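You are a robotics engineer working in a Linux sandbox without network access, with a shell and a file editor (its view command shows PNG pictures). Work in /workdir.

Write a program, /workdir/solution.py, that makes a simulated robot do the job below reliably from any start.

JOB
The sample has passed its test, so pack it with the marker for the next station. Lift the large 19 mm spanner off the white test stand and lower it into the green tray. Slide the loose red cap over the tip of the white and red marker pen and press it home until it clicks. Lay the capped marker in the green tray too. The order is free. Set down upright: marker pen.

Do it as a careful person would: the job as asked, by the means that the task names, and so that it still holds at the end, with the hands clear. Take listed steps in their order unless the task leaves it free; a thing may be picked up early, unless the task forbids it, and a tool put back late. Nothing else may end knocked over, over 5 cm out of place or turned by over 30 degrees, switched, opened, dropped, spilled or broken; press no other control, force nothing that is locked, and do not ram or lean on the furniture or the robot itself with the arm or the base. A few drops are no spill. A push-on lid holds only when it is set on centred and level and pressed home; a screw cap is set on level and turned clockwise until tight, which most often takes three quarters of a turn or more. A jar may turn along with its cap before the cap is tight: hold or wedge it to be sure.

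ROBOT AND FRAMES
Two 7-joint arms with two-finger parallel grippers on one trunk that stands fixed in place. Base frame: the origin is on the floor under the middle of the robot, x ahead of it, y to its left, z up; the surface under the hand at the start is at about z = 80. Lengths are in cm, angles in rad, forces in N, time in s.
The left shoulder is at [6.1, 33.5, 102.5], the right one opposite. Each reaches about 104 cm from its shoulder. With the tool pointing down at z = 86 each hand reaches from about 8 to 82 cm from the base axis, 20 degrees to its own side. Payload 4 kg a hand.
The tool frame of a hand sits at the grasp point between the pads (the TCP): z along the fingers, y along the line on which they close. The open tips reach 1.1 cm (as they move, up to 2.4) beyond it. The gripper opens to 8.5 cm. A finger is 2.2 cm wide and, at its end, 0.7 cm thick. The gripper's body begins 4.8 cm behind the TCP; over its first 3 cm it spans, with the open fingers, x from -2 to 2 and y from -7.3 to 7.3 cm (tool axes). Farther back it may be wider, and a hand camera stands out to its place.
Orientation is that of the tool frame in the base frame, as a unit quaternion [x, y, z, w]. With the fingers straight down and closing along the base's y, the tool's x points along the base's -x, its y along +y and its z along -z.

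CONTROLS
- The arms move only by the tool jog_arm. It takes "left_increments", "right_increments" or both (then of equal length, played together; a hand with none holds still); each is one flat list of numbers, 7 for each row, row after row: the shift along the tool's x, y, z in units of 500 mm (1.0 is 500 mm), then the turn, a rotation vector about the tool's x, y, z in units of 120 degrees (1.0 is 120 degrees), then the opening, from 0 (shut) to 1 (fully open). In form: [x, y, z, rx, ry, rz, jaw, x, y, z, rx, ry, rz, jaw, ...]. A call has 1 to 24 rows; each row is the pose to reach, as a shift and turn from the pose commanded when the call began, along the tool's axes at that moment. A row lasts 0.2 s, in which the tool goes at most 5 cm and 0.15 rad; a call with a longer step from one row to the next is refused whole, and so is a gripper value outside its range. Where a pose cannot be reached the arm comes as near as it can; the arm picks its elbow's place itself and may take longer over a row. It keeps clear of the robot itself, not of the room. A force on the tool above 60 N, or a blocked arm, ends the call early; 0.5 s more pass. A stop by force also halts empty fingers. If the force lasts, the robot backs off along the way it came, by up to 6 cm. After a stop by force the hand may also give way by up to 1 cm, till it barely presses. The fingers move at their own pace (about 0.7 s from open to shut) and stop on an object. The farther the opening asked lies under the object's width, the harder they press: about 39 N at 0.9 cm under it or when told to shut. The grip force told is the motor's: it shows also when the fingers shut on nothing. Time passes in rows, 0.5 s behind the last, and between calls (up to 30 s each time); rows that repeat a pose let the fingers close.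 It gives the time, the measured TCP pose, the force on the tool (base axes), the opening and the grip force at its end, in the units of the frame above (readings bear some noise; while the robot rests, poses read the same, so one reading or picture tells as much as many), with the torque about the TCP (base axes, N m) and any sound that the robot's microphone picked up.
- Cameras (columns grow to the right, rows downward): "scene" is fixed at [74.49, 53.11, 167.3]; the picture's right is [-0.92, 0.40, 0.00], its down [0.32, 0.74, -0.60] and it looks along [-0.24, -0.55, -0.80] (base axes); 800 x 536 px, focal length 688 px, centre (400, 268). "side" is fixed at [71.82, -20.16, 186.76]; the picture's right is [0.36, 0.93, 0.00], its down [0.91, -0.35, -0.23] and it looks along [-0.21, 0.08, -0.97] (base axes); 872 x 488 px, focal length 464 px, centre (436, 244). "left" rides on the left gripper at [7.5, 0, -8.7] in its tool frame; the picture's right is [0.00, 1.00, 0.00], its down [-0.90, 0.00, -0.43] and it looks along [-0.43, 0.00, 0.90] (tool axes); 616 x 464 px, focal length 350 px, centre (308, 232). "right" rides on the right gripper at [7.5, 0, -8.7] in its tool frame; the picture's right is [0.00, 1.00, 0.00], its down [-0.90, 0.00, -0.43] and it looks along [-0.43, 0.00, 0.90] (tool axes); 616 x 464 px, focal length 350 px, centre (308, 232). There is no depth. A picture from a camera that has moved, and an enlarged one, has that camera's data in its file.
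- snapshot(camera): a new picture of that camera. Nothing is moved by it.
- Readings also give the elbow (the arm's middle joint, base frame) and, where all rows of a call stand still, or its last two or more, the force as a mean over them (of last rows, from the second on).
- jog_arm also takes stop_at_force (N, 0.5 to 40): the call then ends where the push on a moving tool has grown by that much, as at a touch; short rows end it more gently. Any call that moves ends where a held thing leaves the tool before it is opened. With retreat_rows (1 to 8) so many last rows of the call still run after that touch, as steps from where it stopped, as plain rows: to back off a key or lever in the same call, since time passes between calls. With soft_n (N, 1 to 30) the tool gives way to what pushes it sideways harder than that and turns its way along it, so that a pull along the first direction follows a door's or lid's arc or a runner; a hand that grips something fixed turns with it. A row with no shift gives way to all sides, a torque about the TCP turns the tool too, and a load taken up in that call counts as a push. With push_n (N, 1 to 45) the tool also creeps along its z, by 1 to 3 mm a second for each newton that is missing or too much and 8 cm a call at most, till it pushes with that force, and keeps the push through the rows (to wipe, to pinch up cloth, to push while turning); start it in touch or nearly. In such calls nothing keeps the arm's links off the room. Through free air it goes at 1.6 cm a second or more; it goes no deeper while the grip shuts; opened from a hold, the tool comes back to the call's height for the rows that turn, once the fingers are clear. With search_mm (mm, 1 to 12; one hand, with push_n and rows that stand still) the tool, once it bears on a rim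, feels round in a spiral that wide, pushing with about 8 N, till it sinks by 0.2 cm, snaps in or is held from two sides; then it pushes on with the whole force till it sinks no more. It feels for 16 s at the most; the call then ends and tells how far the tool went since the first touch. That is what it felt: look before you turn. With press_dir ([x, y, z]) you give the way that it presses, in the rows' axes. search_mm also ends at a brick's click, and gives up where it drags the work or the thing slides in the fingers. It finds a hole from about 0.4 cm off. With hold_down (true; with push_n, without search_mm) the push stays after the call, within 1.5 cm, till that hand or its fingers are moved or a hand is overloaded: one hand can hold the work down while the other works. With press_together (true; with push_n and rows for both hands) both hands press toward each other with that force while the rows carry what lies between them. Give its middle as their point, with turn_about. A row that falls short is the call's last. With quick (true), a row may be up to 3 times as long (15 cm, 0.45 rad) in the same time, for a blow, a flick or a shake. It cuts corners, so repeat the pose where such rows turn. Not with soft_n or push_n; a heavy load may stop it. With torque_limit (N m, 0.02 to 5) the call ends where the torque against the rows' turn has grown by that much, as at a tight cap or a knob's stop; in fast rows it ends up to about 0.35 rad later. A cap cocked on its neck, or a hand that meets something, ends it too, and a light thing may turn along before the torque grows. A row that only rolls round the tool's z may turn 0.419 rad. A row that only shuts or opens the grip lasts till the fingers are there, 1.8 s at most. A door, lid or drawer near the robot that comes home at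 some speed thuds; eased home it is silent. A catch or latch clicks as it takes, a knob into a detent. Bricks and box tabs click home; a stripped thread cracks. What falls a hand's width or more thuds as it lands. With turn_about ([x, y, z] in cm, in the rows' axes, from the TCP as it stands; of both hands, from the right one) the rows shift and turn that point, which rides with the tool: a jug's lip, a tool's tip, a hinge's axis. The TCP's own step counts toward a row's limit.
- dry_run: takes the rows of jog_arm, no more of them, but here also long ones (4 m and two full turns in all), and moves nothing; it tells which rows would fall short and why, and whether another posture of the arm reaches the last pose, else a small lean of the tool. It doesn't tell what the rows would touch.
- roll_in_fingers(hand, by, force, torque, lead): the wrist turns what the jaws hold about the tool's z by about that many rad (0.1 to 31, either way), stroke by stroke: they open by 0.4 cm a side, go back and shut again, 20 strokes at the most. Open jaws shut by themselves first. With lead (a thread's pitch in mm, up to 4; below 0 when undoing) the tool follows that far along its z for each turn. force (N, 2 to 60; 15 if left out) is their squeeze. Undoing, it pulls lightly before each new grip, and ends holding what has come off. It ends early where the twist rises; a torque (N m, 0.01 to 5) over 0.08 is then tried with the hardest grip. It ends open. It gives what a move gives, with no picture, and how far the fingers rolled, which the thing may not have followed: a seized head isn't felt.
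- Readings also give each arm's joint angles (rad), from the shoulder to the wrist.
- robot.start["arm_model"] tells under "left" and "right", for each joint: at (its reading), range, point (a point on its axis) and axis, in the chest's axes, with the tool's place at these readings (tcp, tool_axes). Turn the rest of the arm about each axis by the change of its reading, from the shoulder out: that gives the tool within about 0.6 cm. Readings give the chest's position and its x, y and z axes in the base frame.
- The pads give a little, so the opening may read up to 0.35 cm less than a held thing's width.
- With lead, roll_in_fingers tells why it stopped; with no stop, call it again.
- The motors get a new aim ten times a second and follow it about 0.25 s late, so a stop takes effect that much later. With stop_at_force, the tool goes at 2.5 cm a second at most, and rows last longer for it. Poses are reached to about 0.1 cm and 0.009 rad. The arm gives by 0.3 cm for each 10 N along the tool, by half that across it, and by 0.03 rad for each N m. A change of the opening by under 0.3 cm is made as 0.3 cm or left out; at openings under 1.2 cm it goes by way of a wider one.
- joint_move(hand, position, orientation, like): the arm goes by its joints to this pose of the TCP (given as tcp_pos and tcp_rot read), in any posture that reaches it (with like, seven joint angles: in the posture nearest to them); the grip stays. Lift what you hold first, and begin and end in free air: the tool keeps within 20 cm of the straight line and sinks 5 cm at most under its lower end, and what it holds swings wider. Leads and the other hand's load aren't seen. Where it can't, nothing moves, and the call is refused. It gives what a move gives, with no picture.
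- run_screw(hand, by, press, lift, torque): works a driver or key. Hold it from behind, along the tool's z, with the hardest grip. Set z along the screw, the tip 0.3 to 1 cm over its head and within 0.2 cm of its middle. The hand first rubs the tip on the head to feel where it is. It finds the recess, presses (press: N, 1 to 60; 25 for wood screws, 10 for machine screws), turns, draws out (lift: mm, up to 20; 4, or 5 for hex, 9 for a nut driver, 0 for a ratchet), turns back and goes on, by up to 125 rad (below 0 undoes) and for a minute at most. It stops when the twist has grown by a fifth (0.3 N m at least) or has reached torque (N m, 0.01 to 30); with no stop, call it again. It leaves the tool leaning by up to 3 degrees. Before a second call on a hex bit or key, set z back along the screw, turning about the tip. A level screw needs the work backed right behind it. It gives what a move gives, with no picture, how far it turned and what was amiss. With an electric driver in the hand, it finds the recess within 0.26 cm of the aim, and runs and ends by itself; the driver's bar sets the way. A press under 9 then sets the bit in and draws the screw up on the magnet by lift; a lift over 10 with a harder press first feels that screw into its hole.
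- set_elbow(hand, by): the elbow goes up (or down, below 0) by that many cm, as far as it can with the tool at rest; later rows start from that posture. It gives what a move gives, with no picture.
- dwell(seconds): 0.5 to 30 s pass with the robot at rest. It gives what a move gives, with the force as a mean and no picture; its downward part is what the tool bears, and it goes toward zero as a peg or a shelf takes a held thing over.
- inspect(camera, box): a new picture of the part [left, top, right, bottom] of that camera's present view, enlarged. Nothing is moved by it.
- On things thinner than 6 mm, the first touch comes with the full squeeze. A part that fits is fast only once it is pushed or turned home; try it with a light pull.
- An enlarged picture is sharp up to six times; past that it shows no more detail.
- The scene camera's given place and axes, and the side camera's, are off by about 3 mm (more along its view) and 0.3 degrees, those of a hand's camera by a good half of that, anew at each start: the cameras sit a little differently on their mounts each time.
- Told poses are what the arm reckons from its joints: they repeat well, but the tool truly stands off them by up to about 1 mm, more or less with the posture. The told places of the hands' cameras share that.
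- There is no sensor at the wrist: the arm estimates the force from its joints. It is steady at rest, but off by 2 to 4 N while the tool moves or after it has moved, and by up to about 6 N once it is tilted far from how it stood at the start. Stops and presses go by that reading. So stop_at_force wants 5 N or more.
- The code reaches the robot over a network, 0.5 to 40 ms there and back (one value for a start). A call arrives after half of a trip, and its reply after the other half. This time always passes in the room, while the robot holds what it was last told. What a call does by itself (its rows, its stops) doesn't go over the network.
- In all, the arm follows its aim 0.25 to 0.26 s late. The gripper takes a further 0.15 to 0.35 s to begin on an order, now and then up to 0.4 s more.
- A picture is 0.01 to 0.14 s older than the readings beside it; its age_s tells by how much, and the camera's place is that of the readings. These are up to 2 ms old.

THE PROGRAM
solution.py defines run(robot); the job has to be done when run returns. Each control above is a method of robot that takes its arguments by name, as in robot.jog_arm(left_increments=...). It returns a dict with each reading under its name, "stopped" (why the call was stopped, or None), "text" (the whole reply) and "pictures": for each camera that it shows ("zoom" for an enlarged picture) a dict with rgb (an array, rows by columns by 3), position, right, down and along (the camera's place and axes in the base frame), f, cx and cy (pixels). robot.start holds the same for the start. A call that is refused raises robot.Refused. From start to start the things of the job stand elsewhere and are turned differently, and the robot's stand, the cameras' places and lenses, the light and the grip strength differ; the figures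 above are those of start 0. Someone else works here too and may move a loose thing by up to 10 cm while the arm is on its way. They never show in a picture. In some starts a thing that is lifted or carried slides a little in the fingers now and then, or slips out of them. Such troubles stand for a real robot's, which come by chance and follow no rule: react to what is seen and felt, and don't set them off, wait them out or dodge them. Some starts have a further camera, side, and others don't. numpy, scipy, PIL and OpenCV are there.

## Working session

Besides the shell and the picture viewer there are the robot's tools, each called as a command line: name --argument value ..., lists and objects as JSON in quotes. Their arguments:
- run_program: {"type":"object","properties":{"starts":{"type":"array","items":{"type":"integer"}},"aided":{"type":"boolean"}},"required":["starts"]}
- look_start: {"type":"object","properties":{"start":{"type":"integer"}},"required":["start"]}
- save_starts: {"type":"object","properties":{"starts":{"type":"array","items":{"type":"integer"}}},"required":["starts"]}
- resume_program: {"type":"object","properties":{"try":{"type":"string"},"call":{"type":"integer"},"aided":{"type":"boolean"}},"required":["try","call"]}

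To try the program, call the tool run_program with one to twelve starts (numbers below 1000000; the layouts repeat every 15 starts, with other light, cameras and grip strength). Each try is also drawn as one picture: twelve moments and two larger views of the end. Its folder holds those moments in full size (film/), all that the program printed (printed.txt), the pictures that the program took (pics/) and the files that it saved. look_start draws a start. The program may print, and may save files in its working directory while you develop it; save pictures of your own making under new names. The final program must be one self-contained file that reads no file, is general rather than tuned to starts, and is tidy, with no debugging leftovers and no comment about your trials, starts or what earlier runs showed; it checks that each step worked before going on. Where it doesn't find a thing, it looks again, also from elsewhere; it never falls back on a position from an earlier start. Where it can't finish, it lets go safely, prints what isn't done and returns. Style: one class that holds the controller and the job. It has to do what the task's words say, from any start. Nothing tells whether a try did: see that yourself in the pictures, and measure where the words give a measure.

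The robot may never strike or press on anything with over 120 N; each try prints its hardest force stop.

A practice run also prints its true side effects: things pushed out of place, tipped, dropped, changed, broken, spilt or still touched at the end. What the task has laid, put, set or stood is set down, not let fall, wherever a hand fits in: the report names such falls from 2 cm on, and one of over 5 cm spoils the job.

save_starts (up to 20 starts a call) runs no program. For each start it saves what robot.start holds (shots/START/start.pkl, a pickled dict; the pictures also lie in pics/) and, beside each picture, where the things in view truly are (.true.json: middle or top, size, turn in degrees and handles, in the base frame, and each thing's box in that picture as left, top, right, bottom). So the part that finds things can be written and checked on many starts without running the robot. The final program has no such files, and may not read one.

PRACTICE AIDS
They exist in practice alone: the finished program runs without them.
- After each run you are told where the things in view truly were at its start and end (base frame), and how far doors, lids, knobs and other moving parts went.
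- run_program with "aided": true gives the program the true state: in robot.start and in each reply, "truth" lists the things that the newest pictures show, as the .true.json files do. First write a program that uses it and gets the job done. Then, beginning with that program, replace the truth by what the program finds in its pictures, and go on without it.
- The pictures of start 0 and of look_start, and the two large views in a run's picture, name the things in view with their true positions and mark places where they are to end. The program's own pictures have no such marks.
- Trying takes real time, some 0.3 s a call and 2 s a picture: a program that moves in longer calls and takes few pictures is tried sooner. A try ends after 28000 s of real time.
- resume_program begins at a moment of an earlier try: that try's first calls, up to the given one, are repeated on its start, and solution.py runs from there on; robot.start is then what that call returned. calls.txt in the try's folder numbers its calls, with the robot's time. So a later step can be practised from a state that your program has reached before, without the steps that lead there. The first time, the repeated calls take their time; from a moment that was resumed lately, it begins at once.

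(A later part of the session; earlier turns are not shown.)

run_program --starts '[6,2,0]' --aided true

```text
start 6: the program ran to its end; ended at 2334 s after 1322 calls; force stops 0; side effects: none; picture: runs/014_start6/film.png
truly, at the start (base frame, cm): spanner middle [83.2, -27.9, 85.6], turned -82.0 degrees; pass tray top [61.3, 13.9, 80.4], turned 68.0 degrees; marker pen middle [66.9, -6.9, 80.9], turned -90.0 degrees; bottle cap middle [70.2, -33.0, 88.8], turned -123.0 degrees; marker cap middle [60.9, -17.0, 82.2], turned -90.0 degrees; bottle cap middle [69.7, -38.0, 88.8], turned -98.0 degrees; nickel electrolyte bottle middle [70.2, -33.0, 84.7], turned -123.0 degrees; chrome electrolyte bottle middle [69.7, -38.0, 84.7], turned -98.0 degrees; water beaker middle [69.0, -43.4, 83.1], turned -138.0 degrees; waste beaker middle [68.5, -49.6, 83.1], turned -140.0 degrees; pass tray middle [61.3, 13.9, 83.0], turned 68.0 degrees; test cell middle [86.3, -30.4, 97.1], slid to -0.2 (shut -0.2, open 0.4); balance knob middle [77.4, -8.3, 86.5], turned to 0.0 degrees (shut -120.0, open 120.0); rubber pad middle [82.5, -28.8, 84.5], turned -90.0 degrees; right tilt foot middle [77.7, -9.3, 81.9], turned to -0.0 degrees (shut 0.0, open 95.0)
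truly, at the end (base frame, cm): spanner middle [55.5, -14.6, 80.5], turned 89.0 degrees; pass tray top [61.3, 13.9, 80.4], turned 68.0 degrees; marker pen middle [59.0, 25.1, 86.3], turned 14.0 degrees; marker cap middle [59.1, 25.0, 91.4], turned 54.0 degrees; bottle cap middle [69.7, -38.0, 88.8], turned -98.0 degrees; bottle cap middle [70.2, -33.0, 88.8], turned -123.0 degrees; chrome electrolyte bottle middle [69.7, -38.0, 84.7], turned -98.0 degrees; water beaker middle [69.0, -43.4, 83.1], turned -138.0 degrees; waste beaker middle [68.5, -49.6, 83.1], turned -140.0 degrees; nickel electrolyte bottle middle [70.2, -33.0, 84.7], turned -123.0 degrees; pass tray middle [61.3, 13.9, 83.0], turned 68.0 degrees; anvil middle [62.8, -80.0, 112.9], slid to -0.0 (shut -3.0, open 3.5)
truly, parts that move: test cell slides from -2 (shut) to 4 (open) mm: -2 at the start, -2 to -2 on the way, -2 at the end; balance knob turns from -120 (shut) to 120 (open) degrees: 0 at the start, 0 to 0 on the way, 0 at the end; right tilt foot turns from 0 (shut) to 95 (open) degrees: -0 at the start, -0 to -0 on the way, -0 at the end; stop key slides from 0 (shut) to 2 (open) mm: -0 at the start, -0 to -0 on the way, -0 at the end; list key slides from 0 (shut) to 2 (open) mm: -0 at the start, -0 to -0 on the way, -0 at the end; save key slides from 0 (shut) to 2 (open) mm: -0 at the start, -0 to -0 on the way, -0 at the end; start key slides from 0 (shut) to 2 (open) mm: -0 at the start, -0 to -0 on the way, -0 at the end; mode key slides from 0 (shut) to 2 (open) mm: -0 at the start, -0 to -0 on the way, -0 at the end
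Setback: the marker slipped out of the right hand.
Setback: the right hand didn't get hold of the spanner.
Setback: the spanner slipped out of the right hand.
Setback: the spanner isn't found at rest.
Setback: the spanner isn't found at rest.
Setback: the spanner isn't found at rest.
Setback: the spanner isn't found at rest.
Setback: the spanner isn't found at rest.
Setback: the spanner isn't found at rest.
Setback: the spanner isn't found at rest.
Setback: the spanner isn't found at rest.
Setback: the spanner isn't found at rest.
Setback: the spanner isn't found at rest.
Setback: the spanner isn't found at rest.
Setback: the spanner isn't found at rest.
Setback: the spanner isn't found at rest.
Setback: the spanner isn't found at rest.
Setback: the spanner isn't found at rest.
Not done: the spanner does not lie in the tray.
calls 1322 pictures 331 time 2334.4

start 2: the program ran to its end; ended at 209 s after 143 calls; force stops 0; side effects: none; picture: runs/014_start2/film.png
truly, at the start (base frame, cm): spanner middle [78.2, -27.9, 85.6], turned -82.0 degrees; pass tray top [55.9, 22.0, 80.4], turned -10.0 degrees; marker pen middle [61.9, -6.9, 80.9], turned -90.0 degrees; pass tray middle [55.9, 22.0, 83.0], turned -10.0 degrees; marker cap middle [55.9, -17.0, 82.2], turned -90.0 degrees; bottle cap middle [65.2, -33.0, 88.8], turned -123.0 degrees; bottle cap middle [64.7, -38.0, 88.8], turned -98.0 degrees; stop key middle [73.7, 5.0, 87.9], slid to -0.0 (shut 0.0, open 0.2); save key middle [73.4, 5.0, 85.7], slid to -0.0 (shut 0.0, open 0.2); list key middle [73.5, 1.3, 87.9], slid to -0.0 (shut 0.0, open 0.2); start key middle [73.3, 3.1, 85.7], slid to -0.0 (shut 0.0, open 0.2); nickel electrolyte bottle middle [65.2, -33.0, 84.7],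 turned -123.0 degrees; mode key middle [73.3, 1.3, 85.7], slid to -0.0 (shut 0.0, open 0.2); left tilt foot middle [73.4, 15.5, 81.9], turned to -0.0 degrees (shut 0.0, open 95.0); end point knob middle [72.5, -1.8, 86.3], turned to 0.0 degrees (shut -60.0, open 60.0); chrome electrolyte bottle middle [64.7, -38.0, 84.7], turned -98.0 degrees
truly, at the end (base frame, cm): spanner middle [55.6, 20.0, 80.9], turned -41.0 degrees; pass tray top [55.7, 20.4, 80.4], turned -9.0 degrees; marker pen middle [66.5, 25.1, 86.3], turned -95.0 degrees; bottle cap middle [64.7, -38.0, 88.8], turned -98.0 degrees; bottle cap middle [65.2, -33.0, 88.8], turned -123.0 degrees; marker cap middle [66.4, 25.0, 91.4], turned -67.0 degrees; chrome electrolyte bottle middle [64.7, -38.0, 84.7], turned -98.0 degrees; water beaker middle [64.0, -43.3, 83.1], turned -138.0 degrees; nickel electrolyte bottle middle [65.2, -33.0, 84.7], turned -123.0 degrees; waste beaker middle [63.5, -49.6, 83.1], turned -140.0 degrees; pass tray middle [55.7, 20.4, 83.0], turned -9.0 degrees; anvil middle [57.8, -80.0, 112.9], slid to -0.0 (shut -3.0, open 3.5); test cell middle [81.3, -30.4, 97.1], slid to -0.2 (shut -0.2, open 0.4); handwheel middle [57.4, -80.0, 100.9], turned to -0.0 degrees (shut -1350.0, open 1560.0)
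truly, parts that move: stop key slides from 0 (shut) to 2 (open) mm: -0 at the start, -0 to -0 on the way, -0 at the end; save key slides from 0 (shut) to 2 (open) mm: -0 at the start, -0 to -0 on the way, -0 at the end; list key slides from 0 (shut) to 2 (open) mm: -0 at the start, -0 to -0 on the way, -0 at the end; start key slides from 0 (shut) to 2 (open) mm: -0 at the start, -0 to -0 on the way, -0 at the end; mode key slides from 0 (shut) to 2 (open) mm: -0 at the start, -0 to -0 on the way, -0 at the end; left tilt foot turns from 0 (shut) to 95 (open) degrees: -0 at the start, -0 to -0 on the way, -0 at the end; end point knob turns from -60 (shut) to 60 (open) degrees: 0 at the start, 0 to 0 on the way, 0 at the end; balance knob turns from -120 (shut) to 120 (open) degrees: 0 at the start, 0 to 0 on the way, 0 at the end
Setback: the left arm didn't get there (stopped in row 1 (left hand): the arm was blocked (hand on something outside); the commanded pose is now the measured one).
Setback: the left hand has no free way.
Done.
calls 143 pictures 32 time 208.9

start 0: the program ran to its end; ended at 809 s after 776 calls; force stops 1, the hardest at 61 N; side effects: none; picture: runs/014_start0/film.png
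truly, at the start (base frame, cm): spanner middle [78.2, -27.9, 85.6], turned -82.0 degrees; pass tray top [56.3, 21.8, 80.4], turned 8.0 degrees; marker pen middle [61.9, -6.9, 80.9], turned -90.0 degrees; bottle cap middle [65.2, -33.0, 88.8], turned -123.0 degrees; bottle cap middle [64.7, -38.0, 88.8], turned -98.0 degrees; marker cap middle [55.9, -17.0, 82.2], turned -90.0 degrees; nickel electrolyte bottle middle [65.2, -33.0, 84.7], turned -123.0 degrees; chrome electrolyte bottle middle [64.7, -38.0, 84.7], turned -98.0 degrees; pass tray middle [56.3, 21.8, 83.0], turned 8.0 degrees; water beaker middle [64.0, -43.4, 83.1], turned -138.0 degrees; test cell middle [81.3, -30.4, 97.1], slid to -0.2 (shut -0.2, open 0.4); balance knob middle [72.4, -8.3, 86.5], turned to 0.0 degrees (shut -120.0, open 120.0); stop key middle [73.7, 5.0, 87.9], slid to -0.0 (shut 0.0, open 0.2); waste beaker middle [63.5, -49.6, 83.1], turned -140.0 degrees; rubber pad middle [77.5, -28.8, 84.5], turned -90.0 degrees; list key middle [73.5, 1.3, 87.9], slid to -0.0 (shut 0.0, open 0.2)
truly, at the end (base frame, cm): spanner middle [52.0, -15.2, 80.5], turned 90.0 degrees; pass tray top [55.5, 19.5, 80.4], turned 8.0 degrees; marker pen middle [60.2, -0.1, 80.9], turned -3.0 degrees; bottle cap middle [64.7, -38.0, 88.8], turned -98.0 degrees; bottle cap middle [65.2, -33.0, 88.8], turned -123.0 degrees; chrome electrolyte bottle middle [64.7, -38.0, 84.7], turned -98.0 degrees; water beaker middle [64.0, -43.4, 83.1], turned -138.0 degrees; nickel electrolyte bottle middle [65.2, -33.0, 84.7], turned -123.0 degrees; waste beaker middle [63.5, -49.6, 83.1], turned -140.0 degrees; pass tray middle [55.5, 19.5, 83.0], turned 8.0 degrees; anvil middle [57.8, -80.0, 112.9], slid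 to -0.0 (shut -3.0, open 3.5); test cell middle [81.3, -30.4, 97.1], slid to -0.2 (shut -0.2, open 0.4); handwheel middle [57.4, -80.0, 100.9], turned to -0.0 degrees (shut -1350.0, open 1560.0)
truly, parts that move: test cell slides from -2 (shut) to 4 (open) mm: -2 at the start, -2 to -2 on the way, -2 at the end; balance knob turns from -120 (shut) to 120 (open) degrees: 0 at the start, 0 to 0 on the way, 0 at the end; stop key slides from 0 (shut) to 2 (open) mm: -0 at the start, -0 to -0 on the way, -0 at the end; list key slides from 0 (shut) to 2 (open) mm: -0 at the start, -0 to -0 on the way, -0 at the end; save key slides from 0 (shut) to 2 (open) mm: -0 at the start, -0 to -0 on the way, -0 at the end; start key slides from 0 (shut) to 2 (open) mm: -0 at the start, -0 to -0 on the way, -0 at the end; mode key slides from 0 (shut) to 2 (open) mm: -0 at the start, -0 to -0 on the way, -0 at the end; left tilt foot turns from 0 (shut) to 95 (open) degrees: -0 at the start, -0 to -0 on the way, -0 at the end
Setback: the cap doesn't click home.
Setback: the left arm didn't get there (stopped in row 1 (left hand): the force on the tool passed its limit at 61 N (the readings are from after the stop); the commanded pose is now the measured one).
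Setback: the left hand has no free way.
Setback: the left hand has no free way.
Setback: the left hand has no free way.
Setback: the left hand has no free way.
Setback: the spanner slipped out of the right hand.
Setback: the spanner is out of reach.
Setback: the spanner is out of reach.
Setback: the spanner is out of reach.
Setback: the spanner is out of reach.
Setback: the marker is out of reach.
Setback: the marker is out of reach.
Setback: the marker is out of reach.
Setback: the marker is out of reach.
Setback: the marker is out of reach.
Setback: the marker is out of reach.
Setback: the spanner is out of reach.
Setback: the spanner is out of reach.
Setback: the spanner is out of reach.
Setback: the spanner is out of reach.
Setback: the spanner is out of reach.
Setback: the spanner is out of reach.
Setback: the marker is out of reach.
Setback: the marker is out of reach.
Setback: the marker is out of reach.
Setback: the marker is out of reach.
Setback: the marker is out of reach.
Setback: the marker is out of reach.
Setback: the spanner is out of reach.
Setback: the spanner is out of reach.
Setback: the spanner is out of reach.
Setback: the spanner is out of reach.
Setback: the spanner is out of reach.
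Setback: the spanner is out of reach.
Not done: the cap is not on the marker; the marker does not stand in the tray; the spanner does not lie in the tray.
calls 776 pictures 143 time 808.8
```

```bash
cd /workdir; grep -v ' dry ' runs/014_start0/log.txt | cut -c1-220 | head -90
```

```text
#14 19s search tray (56.46 21.71 80.00 h7.3 e0.0) [0.39, 0.39, 0.39, 0.39] n6 true ([56.3, 21.8, 83.0], 8.0, 0, 14) cpu 1.3
#14 19s search cap (55.94 -16.94 82.20 h0.0 e90.0) [0.53, 0.27, 0.27, 0.23] n6 true ([55.9, -17.0, 82.2], -90.0, 0, 14) cpu 1.1
#14 19s search marker (61.95 -6.74 80.90 h0.2 e0.0) [0.28, 0.16, 0.14, 0.13] n6 true ([61.9, -6.9, 80.9], -90.0, 90, 14) cpu 4.2
#14 19s search spanner (78.25 -27.79 85.65 h-82.4 e0.0) [0.28, 0.13, 0.14, 0.11] n6 true ([78.2, -27.9, 85.6], -82.0, 0, 14) cpu 9.7
#16 19s survey pad [ 78.35084159 -28.58120128  85.15      ] cpu 17.3
#19 41s search cap (55.88 -17.04 82.20 h0.0 e90.0) [0.54, 0.46, 0.46, 0.46] n1 true ([55.9, -17.0, 82.2], -90.0, 0, 19) cpu 0.2
#21 43s search cap (55.87 -17.04 82.20 h0.0 e90.0) [0.56, 0.23, 0.31, 0.32] n1 true ([55.9, -17.0, 82.2], -90.0, 0, 21) cpu 0.2
#21 43s close_in left cap tool (55.97 -16.67 84.13 h75.0 e-20.0) z [-0.09 -0.33 -0.94] in thing [ 1.93  0.36 -0.1 ] crowd 0.00 cpu 0.5
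   #23 jog left ['stop_at_force'] [55.96, -16.61, 84.1] F [-0.2, 1.2, 1.2] w 4.03 
#26 50s pick left cap True grip (0.29 0.00 1.97 h180.0 e-69.6) w 2.03 cpu 0.7
#32 60s search marker (61.93 -6.82 80.90 h-0.2 e0.0) [0.39, 0.39, 0.2, 0.11] n1 true ([61.9, -6.9, 80.9], -90.0, 90, 32) cpu 0.5
#34 63s search marker (61.91 -6.82 80.90 h-0.1 e0.0) [0.33, 0.17, 0.17, 0.33] n1 true ([61.9, -6.9, 80.9], -90.0, 90, 34) cpu 0.6
#34 63s close_in right marker tool (61.77 -6.82 82.53 h-0.1 e5.0) z [ 0.09 -0.   -1.  ] in thing [-0.14  0.    1.63] crowd 0.15 cpu 1.2
   #36 jog right ['stop_at_force'] [61.7, -6.84, 82.5] F [1.1, -0.5, 0.3] w 4.0 
#39 70s pick right marker True grip (-0.04 0.00 1.68 h-0.0 e5.3) w 1.77 cpu 1.5
#39 70s meeting (56.00 -7.82 83.97 h90.0 e20.0) right z [-0.26  0.42 -0.87] left z [ 0.34 -0.85 -0.41] cpu 0.6
#42 75s look_in_hand right True grip (-0.16 0.00 1.75 h0.0 e7.0) at (56.03 -7.99 83.94 h90.3 e18.3) [0.35, 0.35, 0.35] true ([56.0, -7.9, 84.1], 2.0, 70, 42) cpu 0.3
#48 83s sight_joint True [10.66  0.17 -0.51] tilt [-0.1  0.1] L (0.23 0.00 2.09 h180.0 e-69.2) R (-0.15 0.00 1.44 h0.0 e5.3) [0.34, 0.21, 0.21, 0.21] cpu 0.5
   #49 jog left [] [55.42, 2.66, 88.3] F [-1.0, 6.3, 35.3] w 2.03 the left wrist leant on something, up to 6 N
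#51 85s sight_joint True [ 9.44 -0.12  0.08] tilt [ 0.1 -0.1] L (0.22 0.00 2.02 h180.0 e-69.4) R (-0.06 0.00 1.40 h0.0 e5.4) [0.57, 0.21, 0.21, 0.1] cpu 0.5
   #52 jog left [] [55.61, 1.94, 88.22] F [-2.8, 8.8, 34.0] w 2.03 the left wrist leant on something, up to 7 N
   #53 jog left ['stop_at_force'] [55.59, 1.8, 88.35] F [-2.0, 1.4, 6.0] w 2.03 the left wrist leant on something, up to 7 N | stopped in row 1 (left hand): touch
#55 88s look_in_hand right True grip (-0.16 0.00 1.66 h0.0 e6.0) at (56.05 -8.00 84.03 h90.4 e19.2) [0.35, 0.35, 0.35] true ([56.0, -7.9, 84.1], 2.0, 70, 55) cpu 0.3
#58 89s sight_joint True [10.74  0.13 -0.32] tilt [-0.1 -1. ] L (0.27 0.00 2.05 h-180.0 e-69.2) R (-0.14 0.00 1.47 h0.0 e5.3) [0.33, 0.21, 0.21, 0.21] cpu 0.5
#61 90s sight_joint True [ 9.05 -0.22 -0.19] tilt [-0.9  0.7] L (0.30 0.00 2.01 h-180.0 e-70.3) R (-0.08 0.00 1.39 h-0.0 e5.1) [0.57, 0.2, 0.2, 0.1] cpu 0.5
   #62 jog left [] [55.55, 2.59, 88.28] F [-6.0, -0.2, 23.6] w 2.03 the left wrist leant on something, up to 4 N
#64 92s sight_joint True [ 9.35 -0.05  0.03] tilt [ 0.7 -0.3] L (0.23 0.00 2.02 h-180.0 e-69.5) R (-0.04 0.00 1.43 h-0.0 e5.3) [0.57, 0.21, 0.21, 0.1] cpu 0.6
   #65 jog left [] [55.73, 2.27, 88.22] F [-4.3, 7.1, 26.5] w 2.03 the left wrist leant on something, up to 6 N
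   #66 jog left ['stop_at_force'] [55.79, 2.24, 88.34] F [-2.9, 0.2, 4.3] w 2.03 the left wrist leant on something, up to 5 N | stopped in row 1 (left hand): touch
#68 94s look_in_hand right True grip (-0.16 0.00 1.62 h-0.0 e5.6) at (56.05 -8.03 84.07 h90.3 e19.6) [0.35, 0.35, 0.35] true ([56.0, -7.9, 84.1], 2.0, 70, 68) cpu 0.3
#71 95s sight_joint True [10.71  0.05 -0.32] tilt [-0.3 -0.8] L (0.28 0.00 2.07 h-180.0 e-69.2) R (-0.14 0.00 1.42 h0.0 e5.3) [0.34, 0.21, 0.21, 0.21] cpu 0.5
#74 97s sight_joint True [ 8.95 -0.22 -0.19] tilt [-0.3  0.6] L (0.19 0.00 2.05 h180.0 e-69.9) R (-0.06 0.00 1.41 h-0.0 e5.1) [0.57, 0.21, 0.21, 0.1] cpu 0.5
#77 98s sight_joint True [ 9.35 -0.12  0.03] tilt [ 0.3 -0.3] L (0.25 0.00 2.00 h-180.0 e-69.7) R (-0.06 0.00 1.43 h-0.0 e5.3) [0.57, 0.21, 0.21, 0.1] cpu 0.6
   #78 jog left [] [55.77, 2.24, 88.25] F [-2.6, 5.1, 25.5] w 2.03 the left wrist leant on something, up to 6 N
   #79 jog left ['stop_at_force'] [55.77, 2.16, 88.4] F [0.0, -0.7, 3.0] w 2.03 the left wrist leant on something, up to 5 N | stopped in row 2 (left hand): touch
#81 101s look_in_hand right True grip (-0.16 0.00 1.68 h-0.0 e6.2) at (56.04 -8.00 84.02 h90.5 e19.0) [0.35, 0.35, 0.35] true ([56.0, -7.9, 84.1], 2.0, 70, 81) cpu 0.3
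#84 102s sight_joint True [10.74  0.1  -0.46] tilt [-0.3 -0. ] L (0.31 0.00 2.09 h180.0 e-69.6) R (-0.15 0.00 1.45 h-0.0 e5.3) [0.31, 0.21, 0.21, 0.21] cpu 0.5
#87 104s sight_joint True [ 9.02 -0.21 -0.16] tilt [0.1 0.5] L (0.25 0.00 2.05 h-180.0 e-69.7) R (-0.06 0.00 1.33 h-0.0 e5.3) [0.57, 0.2, 0.2, 0.1] cpu 0.7
   #88 jog left [] [55.41, 2.49, 88.3] F [-2.4, 0.3, 26.3] w 2.03 the left wrist leant on something, up to 5 N
#90 105s sight_joint True [ 9.23 -0.23  0.03] tilt [-0.2 -0.1] L (0.28 0.00 2.02 h180.0 e-70.1) R (-0.03 0.00 1.42 h-0.0 e5.2) [0.57, 0.2, 0.2, 0.11] cpu 0.5
   #91 jog left [] [55.59, 2.76, 88.28] F [-2.9, 1.9, 25.8] w 2.03 the left wrist leant on something, up to 5 N
#93 106s sight_joint True [ 9.49 -0.02  0.07] tilt [ 0.2 -0.3] L (0.28 0.00 2.03 h180.0 e-69.6) R (-0.06 0.00 1.44 h0.0 e5.3) [0.57, 0.2, 0.2, 0.1] cpu 0.6
   #94 jog left [] [55.85, 2.28, 88.26] F [-1.2, 4.0, 27.4] w 2.03 the left wrist leant on something, up to 6 N
   #95 jog left ['stop_at_force'] [55.91, 2.28, 88.44] F [-2.2, 1.9, 5.1] w 2.03 the left wrist leant on something, up to 6 N | stopped in row 1 (left hand): touch
#97 109s look_in_hand right True grip (-0.17 0.00 1.67 h0.0 e6.1) at (56.04 -8.01 84.03 h90.5 e19.1) [0.35, 0.35, 0.35] true ([56.0, -7.9, 84.1], 2.0, 70, 97) cpu 0.3
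   #103 jog left ['stop_at_force'] [53.64, 4.73, 85.65] F [-1.7, 0.6, 0.7] w 2.03 
   #104 jog left ['stop_at_force'] [53.67, 4.73, 84.13] F [-0.9, 0.3, 1.0] w 2.03 stopped in row 15 (left hand): touch
   #105 jog left ['stop_at_force'] [53.7, 4.73, 84.13] F [-1.0, 0.1, 0.6] w 2.03 stopped in row 4 (left hand): touch
#107 127s put left tray=False True tray(56.46 21.71 80.00 h7.3 e0.0) spanner(78.25 -27.79 85.65 h-82.4 e0.0) cap(54.00 5.00 82.20 h30.0 e90.0) cpu 0.7
>> Setback: the cap doesn't click home.
#112 130s search cap (54.20 5.18 82.20 h30.0 e90.0) [0.54, 0.54, 0.24, 0.24] n1 true ([54.1, 5.2, 82.2], 45.0, 0, 112) cpu 0.2
#114 132s search cap (54.09 5.14 82.20 h30.0 e90.0) [0.55, 0.37, 0.37, 0.55] n1 true ([54.1, 5.2, 82.2], 45.0, 0, 114) cpu 0.2
#114 132s close_in left cap tool (53.85 5.00 84.16 h-150.0 e-15.0) z [ 0.22  0.13 -0.97] in thing [ 1.96 -0.    0.28] crowd 0.00 cpu 0.5
   #116 jog left ['stop_at_force'] [53.78, 5.07, 84.14] F [-1.4, -1.2, 0.0] w 4.03 
#119 139s pick left cap True grip (0.24 0.00 1.94 h180.0 e-75.2) w 2.03 cpu 0.7
#119 139s meeting (56.00 -7.82 83.97 h90.0 e20.0) right z [ 0.26  0.43 -0.87] left z [-0.25 -0.89 -0.39] cpu 0.6
#122 142s look_in_hand right True grip (-0.18 0.00 1.77 h0.0 e7.5) at (56.02 -7.82 83.82 h89.6 e18.8) [0.34, 0.34, 0.34] true ([56.0, -7.7, 84.0], -9.0, 69, 122) cpu 0.3
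#128 152s sight_joint True [10.58  0.58 -0.6 ] tilt [0.4 0.5] L (0.26 0.00 1.96 h180.0 e-75.6) R (-0.18 0.00 1.81 h-0.0 e5.4) [0.35, 0.15, 0.15, 0.09] cpu 0.5
   #129 jog left [] [56.34, 2.78, 88.35] F [4.1, 1.8, 37.4] w 2.03 the left wrist leant on something, up to 6 N
#131 153s sight_joint True [ 9.7   0.26 -0.32] tilt [-0.3 -0. ] L (0.26 0.00 1.93 h-180.0 e-75.5) R (-0.32 0.00 1.80 h0.0 e5.4) [0.57, 0.15, 0.15, 0.1] cpu 0.6
   #132 jog left [] [56.33, 2.74, 88.25] F [2.1, 3.9, 41.2] w 2.03 the left wrist leant on something, up to 9 N
#134 155s sight_joint True [ 9.65  0.24 -0.2 ] tilt [-0.2 -0.8] L (0.27 0.00 1.92 h180.0 e-75.5) R (-0.33 0.00 1.80 h-0.0 e5.3) [0.57, 0.16, 0.16, 0.09] cpu 0.6
   #135 jog left [] [56.31, 2.73, 88.24] F [2.4, 8.9, 46.9] w 2.03 the left wrist leant on something, up to 11 N
#137 156s sight_joint True [ 9.59  0.19 -0.19] tilt [-0.3 -0.7] L (0.24 0.00 1.97 h-180.0 e-75.4) R (-0.33 0.00 1.82 h-0.0 e5.1) [0.57, 0.16, 0.16, 0.1] cpu 0.6
   #138 jog left [] [56.19, 2.62, 88.33] F [-2.0, 7.5, 52.6] w 2.03 the left wrist leant on something, up to 15 N
#140 157s sight_joint True [ 9.63  0.13 -0.34] tilt [-0.3 -0.5] L (0.24 0.00 1.93 h-180.0 e-75.2) R (-0.40 0.00 1.76 h-0.0 e5.4) [0.57, 0.15, 0.15, 0.11] cpu 0.5
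   #141 jog left [] [56.36, 2.6, 88.66] F [1.0, -1.0, 12.0] w 2.03 the left wrist leant on something, up to 14 N | stopped in row 1 (left hand): the force on the tool passed its limit at 61 N (the readings are from after
>> Setback: the left arm didn't get there (stopped in row 1 (left hand): the force on the tool passed its limit at 61 N (the readings are from after the stop); the commanded pose is now the measured one).
#142 160s meeting (57.41 -7.44 83.97 h120.0 e20.0) right z [ 0.01  0.49 -0.87] left z [ 0.23 -0.89 -0.39] cpu 0.5
#145 162s look_in_hand right True grip (-0.14 0.00 1.71 h0.0 e6.9) at (57.22 -7.28 84.13 h119.7 e18.7) [0.36, 0.36, 0.36] true ([57.2, -7.2, 84.2], 21.0, 70, 145) cpu 0.3
>> Setback: the left hand has no free way.
#149 162s meeting (61.00 -7.82 83.97 h90.0 e20.0) right z [-0.26  0.44 -0.86] left z [ 0.25 -0.89 -0.39] cpu 0.6
#152 166s look_in_hand right True grip (-0.18 0.00 1.73 h-0.0 e6.9) at (61.03 -7.79 83.96 h89.9 e19.6) [0.35, 0.35, 0.35] true ([61.0, -7.7, 84.1], 1.0, 69, 152) cpu 0.2
>> Setback: the left hand has no free way.
#156 166s meeting (62.41 -7.44 83.97 h120.0 e20.0) right z [ 0.    0.51 -0.86] left z [ 0.23 -0.89 -0.39] cpu 0.6
#159 169s look_in_hand right True grip (-0.15 0.00 1.72 h-0.0 e6.8) at (62.44 -7.48 83.98 h120.2 e20.3) [0.36, 0.36, 0.36] true ([62.4, -7.4, 84.1], 21.0, 68, 159) cpu 0.2
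>> Setback: the left hand has no free way.
#163 169s meeting (56.00 -2.46 85.28 h90.0 e35.0) right z [ 0.    0.67 -0.75] left z [-0.25 -0.79 -0.55] cpu 0.7
#168 175s look_in_hand right True grip (-0.14 0.00 1.69 h0.0 e6.4) at (55.98 -2.51 85.32 h90.0 e35.6) [0.37, 0.37, 0.37] true ([56.0, -2.4, 85.4], -6.0, 53, 168) cpu 0.3
>> Setback: the left hand has no free way.
   #188 jog left ['stop_at_force'] [49.86, 4.93, 85.63] F [-1.4, 0.2, 1.0] w 2.03 
   #189 jog left ['stop_at_force'] [49.78, 4.88, 84.26] F [-1.0, -0.4, 1.9] w 2.03 stopped in row 13 (left hand): touch
   #190 jog left ['stop_at_force'] [49.76, 4.88, 84.26] F [-1.2, -0.3, 1.8] w 2.03 stopped in row 4 (left hand): touch
#192 193s put left tray=False True tray(56.46 21.71 80.00 h7.3 e0.0) spanner(78.25 -27.79 85.65 h-82.4 e0.0) cap(50.00 5.00 82.20 h30.0 e90.0) cpu 1.1
#196 196s look_in_hand right True grip (-0.06 0.00 1.54 h0.0 e5.0) at (60.03 -0.87 84.67 h89.8 e1.3) [0.28, 0.28, 0.28] true ([60.0, -0.8, 84.5], 0.0, 89, 196) cpu 0.4
   #199 jog right ['stop_at_force'] [59.97, -1.11, 83.9] F [-0.2, -1.6, 0.7] w 1.77 
   #200 jog right ['stop_at_force'] [60.0, -1.09, 82.56] F [-0.2, 0.5, -0.3] w 1.77 stopped in row 15 (right hand): touch
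   #201 jog right ['stop_at_force'] [59.96, -1.08, 82.56] F [-0.7, 0.0, -0.9] w 1.77 stopped in row 5 (right hand): touch
#204 208s put right tray=False True tray(56.46 21.71 80.00 h7.3 e0.0) spanner(78.25 -27.79 85.65 h-82.4 e0.0) cap(50.00 5.00 82.20 h30.0 e90.0) marker(60.00 -1.00 80.90 h90.0 e0.0) cpu 1.2
#206 212s pick left spanner False  cpu 0.3
```

```bash
cd /workdir; grep -v ' dry ' runs/014_start2/log.txt | cut -c1-220 | head -90
```

```text
#14 19s search tray (55.83 21.99 80.00 h169.7 e0.0) [0.42, 0.42, 0.42, 0.42] n6 true ([55.9, 22.0, 83.0], -10.0, 0, 14) cpu 1.3
#14 19s search cap (55.97 -17.01 82.20 h0.0 e90.0) [0.62, 0.26, 0.26, 0.13] n6 true ([55.9, -17.0, 82.2], -90.0, 0, 14) cpu 0.9
#14 19s search marker (61.95 -6.96 80.90 h-0.0 e0.0) [0.33, 0.18, 0.14, 0.14] n6 true ([61.9, -6.9, 80.9], -90.0, 90, 14) cpu 4.1
#14 19s search spanner (77.99 -27.79 85.65 h-82.5 e0.0) [0.28, 0.13, 0.13, 0.13] n6 true ([78.2, -27.9, 85.6], -82.0, 0, 14) cpu 9.7
#16 19s survey pad [ 78.09225263 -28.58744307  85.15      ] cpu 17.0
#19 41s search cap (56.00 -16.87 82.20 h0.0 e90.0) [0.53, 0.44, 0.44, 0.44] n1 true ([55.9, -17.0, 82.2], -90.0, 0, 19) cpu 0.2
#21 43s search cap (56.02 -16.83 82.20 h0.0 e90.0) [0.56, 0.33, 0.38, 0.3] n1 true ([55.9, -17.0, 82.2], -90.0, 0, 21) cpu 0.2
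#21 43s close_in left cap tool (56.12 -16.46 84.13 h75.0 e-20.0) z [-0.09 -0.33 -0.94] in thing [ 1.93  0.36 -0.1 ] crowd 0.00 cpu 0.5
   #23 jog left ['stop_at_force'] [56.14, -16.46, 84.22] F [-0.5, -1.7, 0.8] w 4.03 
#26 51s pick left cap True grip (0.30 0.00 1.89 h180.0 e-69.7) w 2.04 cpu 0.6
#32 61s search marker (61.73 -6.90 80.90 h0.2 e0.0) [0.38, 0.22, 0.12, 0.22] n1 true ([61.9, -6.9, 80.9], -90.0, 90, 32) cpu 0.6
#34 64s search marker (61.81 -6.89 80.90 h0.0 e0.0) [0.32, 0.2, 0.2, 0.16] n1 true ([61.9, -6.9, 80.9], -90.0, 90, 34) cpu 0.6
#34 64s close_in right marker tool (61.17 -6.89 82.53 h0.0 e5.0) z [ 0.09  0.   -1.  ] in thing [-0.64  0.    1.63] crowd 0.00 cpu 1.3
   #36 jog right ['stop_at_force'] [61.17, -6.91, 82.52] F [-0.4, -0.3, 2.2] w 4.0 
#39 71s pick right marker True grip (0.52 0.00 1.71 h-0.0 e5.0) w 1.76 cpu 1.6
#39 71s meeting (57.00 -7.82 83.97 h90.0 e20.0) right z [-0.26  0.41 -0.87] left z [ 0.34 -0.85 -0.41] cpu 0.6
#42 76s look_in_hand right True grip (0.25 0.00 2.25 h0.0 e5.6) at (56.91 -7.85 83.42 h89.6 e19.5) [0.35, 0.35, 0.35] true ([57.0, -7.8, 84.0], 0.0, 70, 42) cpu 0.3
#48 84s sight_joint True [10.29  0.09 -0.46] tilt [-0.2 -1.2] L (0.19 0.00 2.31 h-180.0 e-69.2) R (0.31 0.00 1.62 h-0.0 e4.9) [0.35, 0.25, 0.25, 0.08] cpu 0.5
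   #49 jog left [] [56.69, 3.51, 88.22] F [-1.4, -1.7, 1.5] w 2.04 the left wrist leant on something, up to 15 N | stopped in row 1 (left hand): the arm was blocked (hand on something outside)
>> Setback: the left arm didn't get there (stopped in row 1 (left hand): the arm was blocked (hand on something outside); the commanded pose is now the measured one).
#50 86s meeting (58.41 -7.44 83.97 h120.0 e20.0) right z [ 0.02  0.48 -0.87] left z [ 0.13 -0.91 -0.41] cpu 0.5
#53 89s look_in_hand right True grip (0.30 0.00 2.12 h-0.0 e4.3) at (58.41 -7.26 83.55 h120.2 e20.7) [0.35, 0.35, 0.35] true ([58.2, -7.2, 84.0], 20.0, 70, 53) cpu 0.3
>> Setback: the left hand has no free way.
#57 89s meeting (57.00 -2.46 85.28 h90.0 e35.0) right z [ 0.    0.63 -0.77] left z [ 0.36 -0.77 -0.54] cpu 0.5
#62 95s look_in_hand right True grip (0.28 0.00 2.23 h0.0 e5.9) at (57.02 -2.42 85.12 h90.1 e33.2) [0.34, 0.34, 0.34] true ([56.9, -2.5, 85.7], -7.0, 56, 62) cpu 0.2
#67 98s sight_joint True [10.29  0.02  0.85] tilt [-0.5  0.8] L (0.15 0.00 2.30 h180.0 e-69.2) R (0.33 0.00 1.56 h0.0 e4.9) [0.45, 0.27, 0.27, 0.08] cpu 0.5
#70 100s sight_joint True [ 8.91 -0.03 -0.07] tilt [-0. -0.] L (0.11 0.00 2.21 h180.0 e-69.6) R (0.85 0.00 1.64 h-0.0 e5.0) [0.57, 0.25, 0.25, 0.1] cpu 0.5
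   #72 jog left ['stop_at_force'] [56.44, 4.68, 90.65] F [-1.3, 1.0, -0.2] w 2.04 stopped in row 12 (left hand): touch
   #73 jog left ['stop_at_force'] [56.31, 3.37, 89.88] F [0.1, -0.1, 1.4] w 2.04 
   #74 jog left ['push_n', 'press_dir'] [56.61, 2.03, 88.89] F [-2.2, 12.6, 9.8] w 2.04 heard: snap
#77 111s look_in_hand left True grip (1.89 0.00 6.78 h-180.0 e-70.3) at (56.87 -4.62 84.48 h90.6 e34.1) [0.37, 0.37, 0.37] true ([56.9, -4.6, 84.3], -6.0, 56, 77) cpu 0.3
#79 115s cap_marker  cpu 2.3
#94 126s look_in_hand left True grip (1.87 0.00 6.97 h180.0 e-69.4) at (66.39 26.22 94.66 h-86.1 e89.0) [0.36, 0.36, 0.36] true ([66.6, 26.3, 94.8], -97.0, 0, 94) cpu 0.5
#94 126s search tray (55.83 20.24 80.00 h172.3 e0.0) [0.24, 0.24, 0.24, 0.24] n2 true ([55.7, 20.3, 83.0], -9.0, 0, 94) cpu 0.4
   #97 jog left ['stop_at_force'] [66.14, 25.83, 94.87] F [-2.6, -0.3, -0.7] w 2.04 
   #98 jog left ['stop_at_force'] [66.16, 25.75, 93.32] F [-1.8, 0.6, 0.7] w 2.04 stopped in row 14 (left hand): touch
   #99 jog left ['stop_at_force'] [66.26, 25.84, 93.34] F [-1.2, -0.7, 0.9] w 2.04 stopped in row 5 (left hand): touch
#103 141s search pen (66.39 25.01 86.30 h-82.7 e90.0) [0.43, 0.43, 0.1, 0.09] n2 true ([66.5, 25.0, 86.3], -95.0, 0, 103) cpu 0.7
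#103 141s put left tray=True True spanner(77.99 -27.79 85.65 h-82.5 e0.0) tray(55.83 20.24 80.00 h172.3 e0.0) pen(66.39 25.01 86.30 h-82.7 e90.0) cpu 2.3
#105 146s pick left spanner False  cpu 0.3
#110 156s search spanner (77.94 -27.79 86.45 h-80.7 e-5.1) [0.3, 0.28, 0.21, 0.14] n1 true ([78.2, -27.9, 85.6], -82.0, 0, 110) cpu 1.6
#112 159s search spanner (78.10 -28.04 86.05 h-80.7 e-4.5) [0.33, 0.33, 0.14, 0.14] n1 true ([78.2, -27.9, 85.6], -82.0, 0, 112) cpu 1.6
#112 159s close_in right spanner tool (77.08 -24.03 87.62 h96.5 e-5.1) z [ 0.29 -0.05 -0.96] in thing [-4.23 -0.36  1.25] crowd 1.02 cpu 3.3
   #114 jog right ['stop_at_force'] [77.09, -24.1, 87.64] F [-0.8, -0.4, 1.8] w 4.0 
#117 168s pick right spanner True grip (-4.01 0.00 2.17 h-180.0 e10.2) w 1.65 cpu 3.6
#124 178s look_in_hand right True grip (-3.77 0.00 2.47 h-180.0 e5.0) at (55.50 20.49 89.02 h-40.8 e4.8) [0.28, 0.28, 0.29] true ([55.5, 20.4, 88.8], -41.0, 5, 124) cpu 0.3
#124 178s search tray (55.84 20.01 80.00 h171.5 e0.0) [0.25, 0.25, 0.25, 0.11] n2 true ([55.7, 20.3, 83.0], -9.0, 0, 124) cpu 0.6
   #127 jog right ['stop_at_force'] [52.3, 22.19, 84.46] F [1.1, -0.3, -0.9] w 1.65 
   #128 jog right ['stop_at_force'] [52.3, 22.29, 83.21] F [0.0, -0.4, 2.1] w 1.65 stopped in row 13 (right hand): touch
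   #129 jog right ['stop_at_force'] [52.18, 22.27, 83.2] F [0.7, 0.5, 1.1] w 1.65 stopped in row 5 (right hand): touch
#134 192s search spanner (55.60 20.04 80.90 h-41.2 e0.0) [0.31, 0.31, 0.13, 0.11] n2 true ([55.6, 20.0, 80.9], -41.0, 0, 134) cpu 1.7
#134 192s put right tray=True True pen(66.39 25.01 86.30 h-82.7 e90.0) tray(55.84 20.01 80.00 h171.5 e0.0) spanner(55.60 20.04 80.90 h-41.2 e0.0) cpu 3.2
#141 203s search tray (55.70 20.34 80.00 h171.1 e0.0) [0.32, 0.33, 0.32, 0.33] n2 true ([55.7, 20.4, 83.0], -9.0, 0, 141) cpu 0.6
#141 203s search pen (66.63 25.04 86.30 h-82.7 e90.0) [0.29, 0.29, 0.1, 0.12] n2 true ([66.5, 25.1, 86.3], -95.0, 0, 141) cpu 0.8
#141 203s search spanner (55.60 19.96 80.90 h-40.6 e0.0) [0.28, 0.28, 0.28, 0.16] n2 true ([55.6, 20.0, 80.9], -41.0, 0, 141) cpu 2.4
>> Done.
>> calls 143 pictures 32 time 208.9
```

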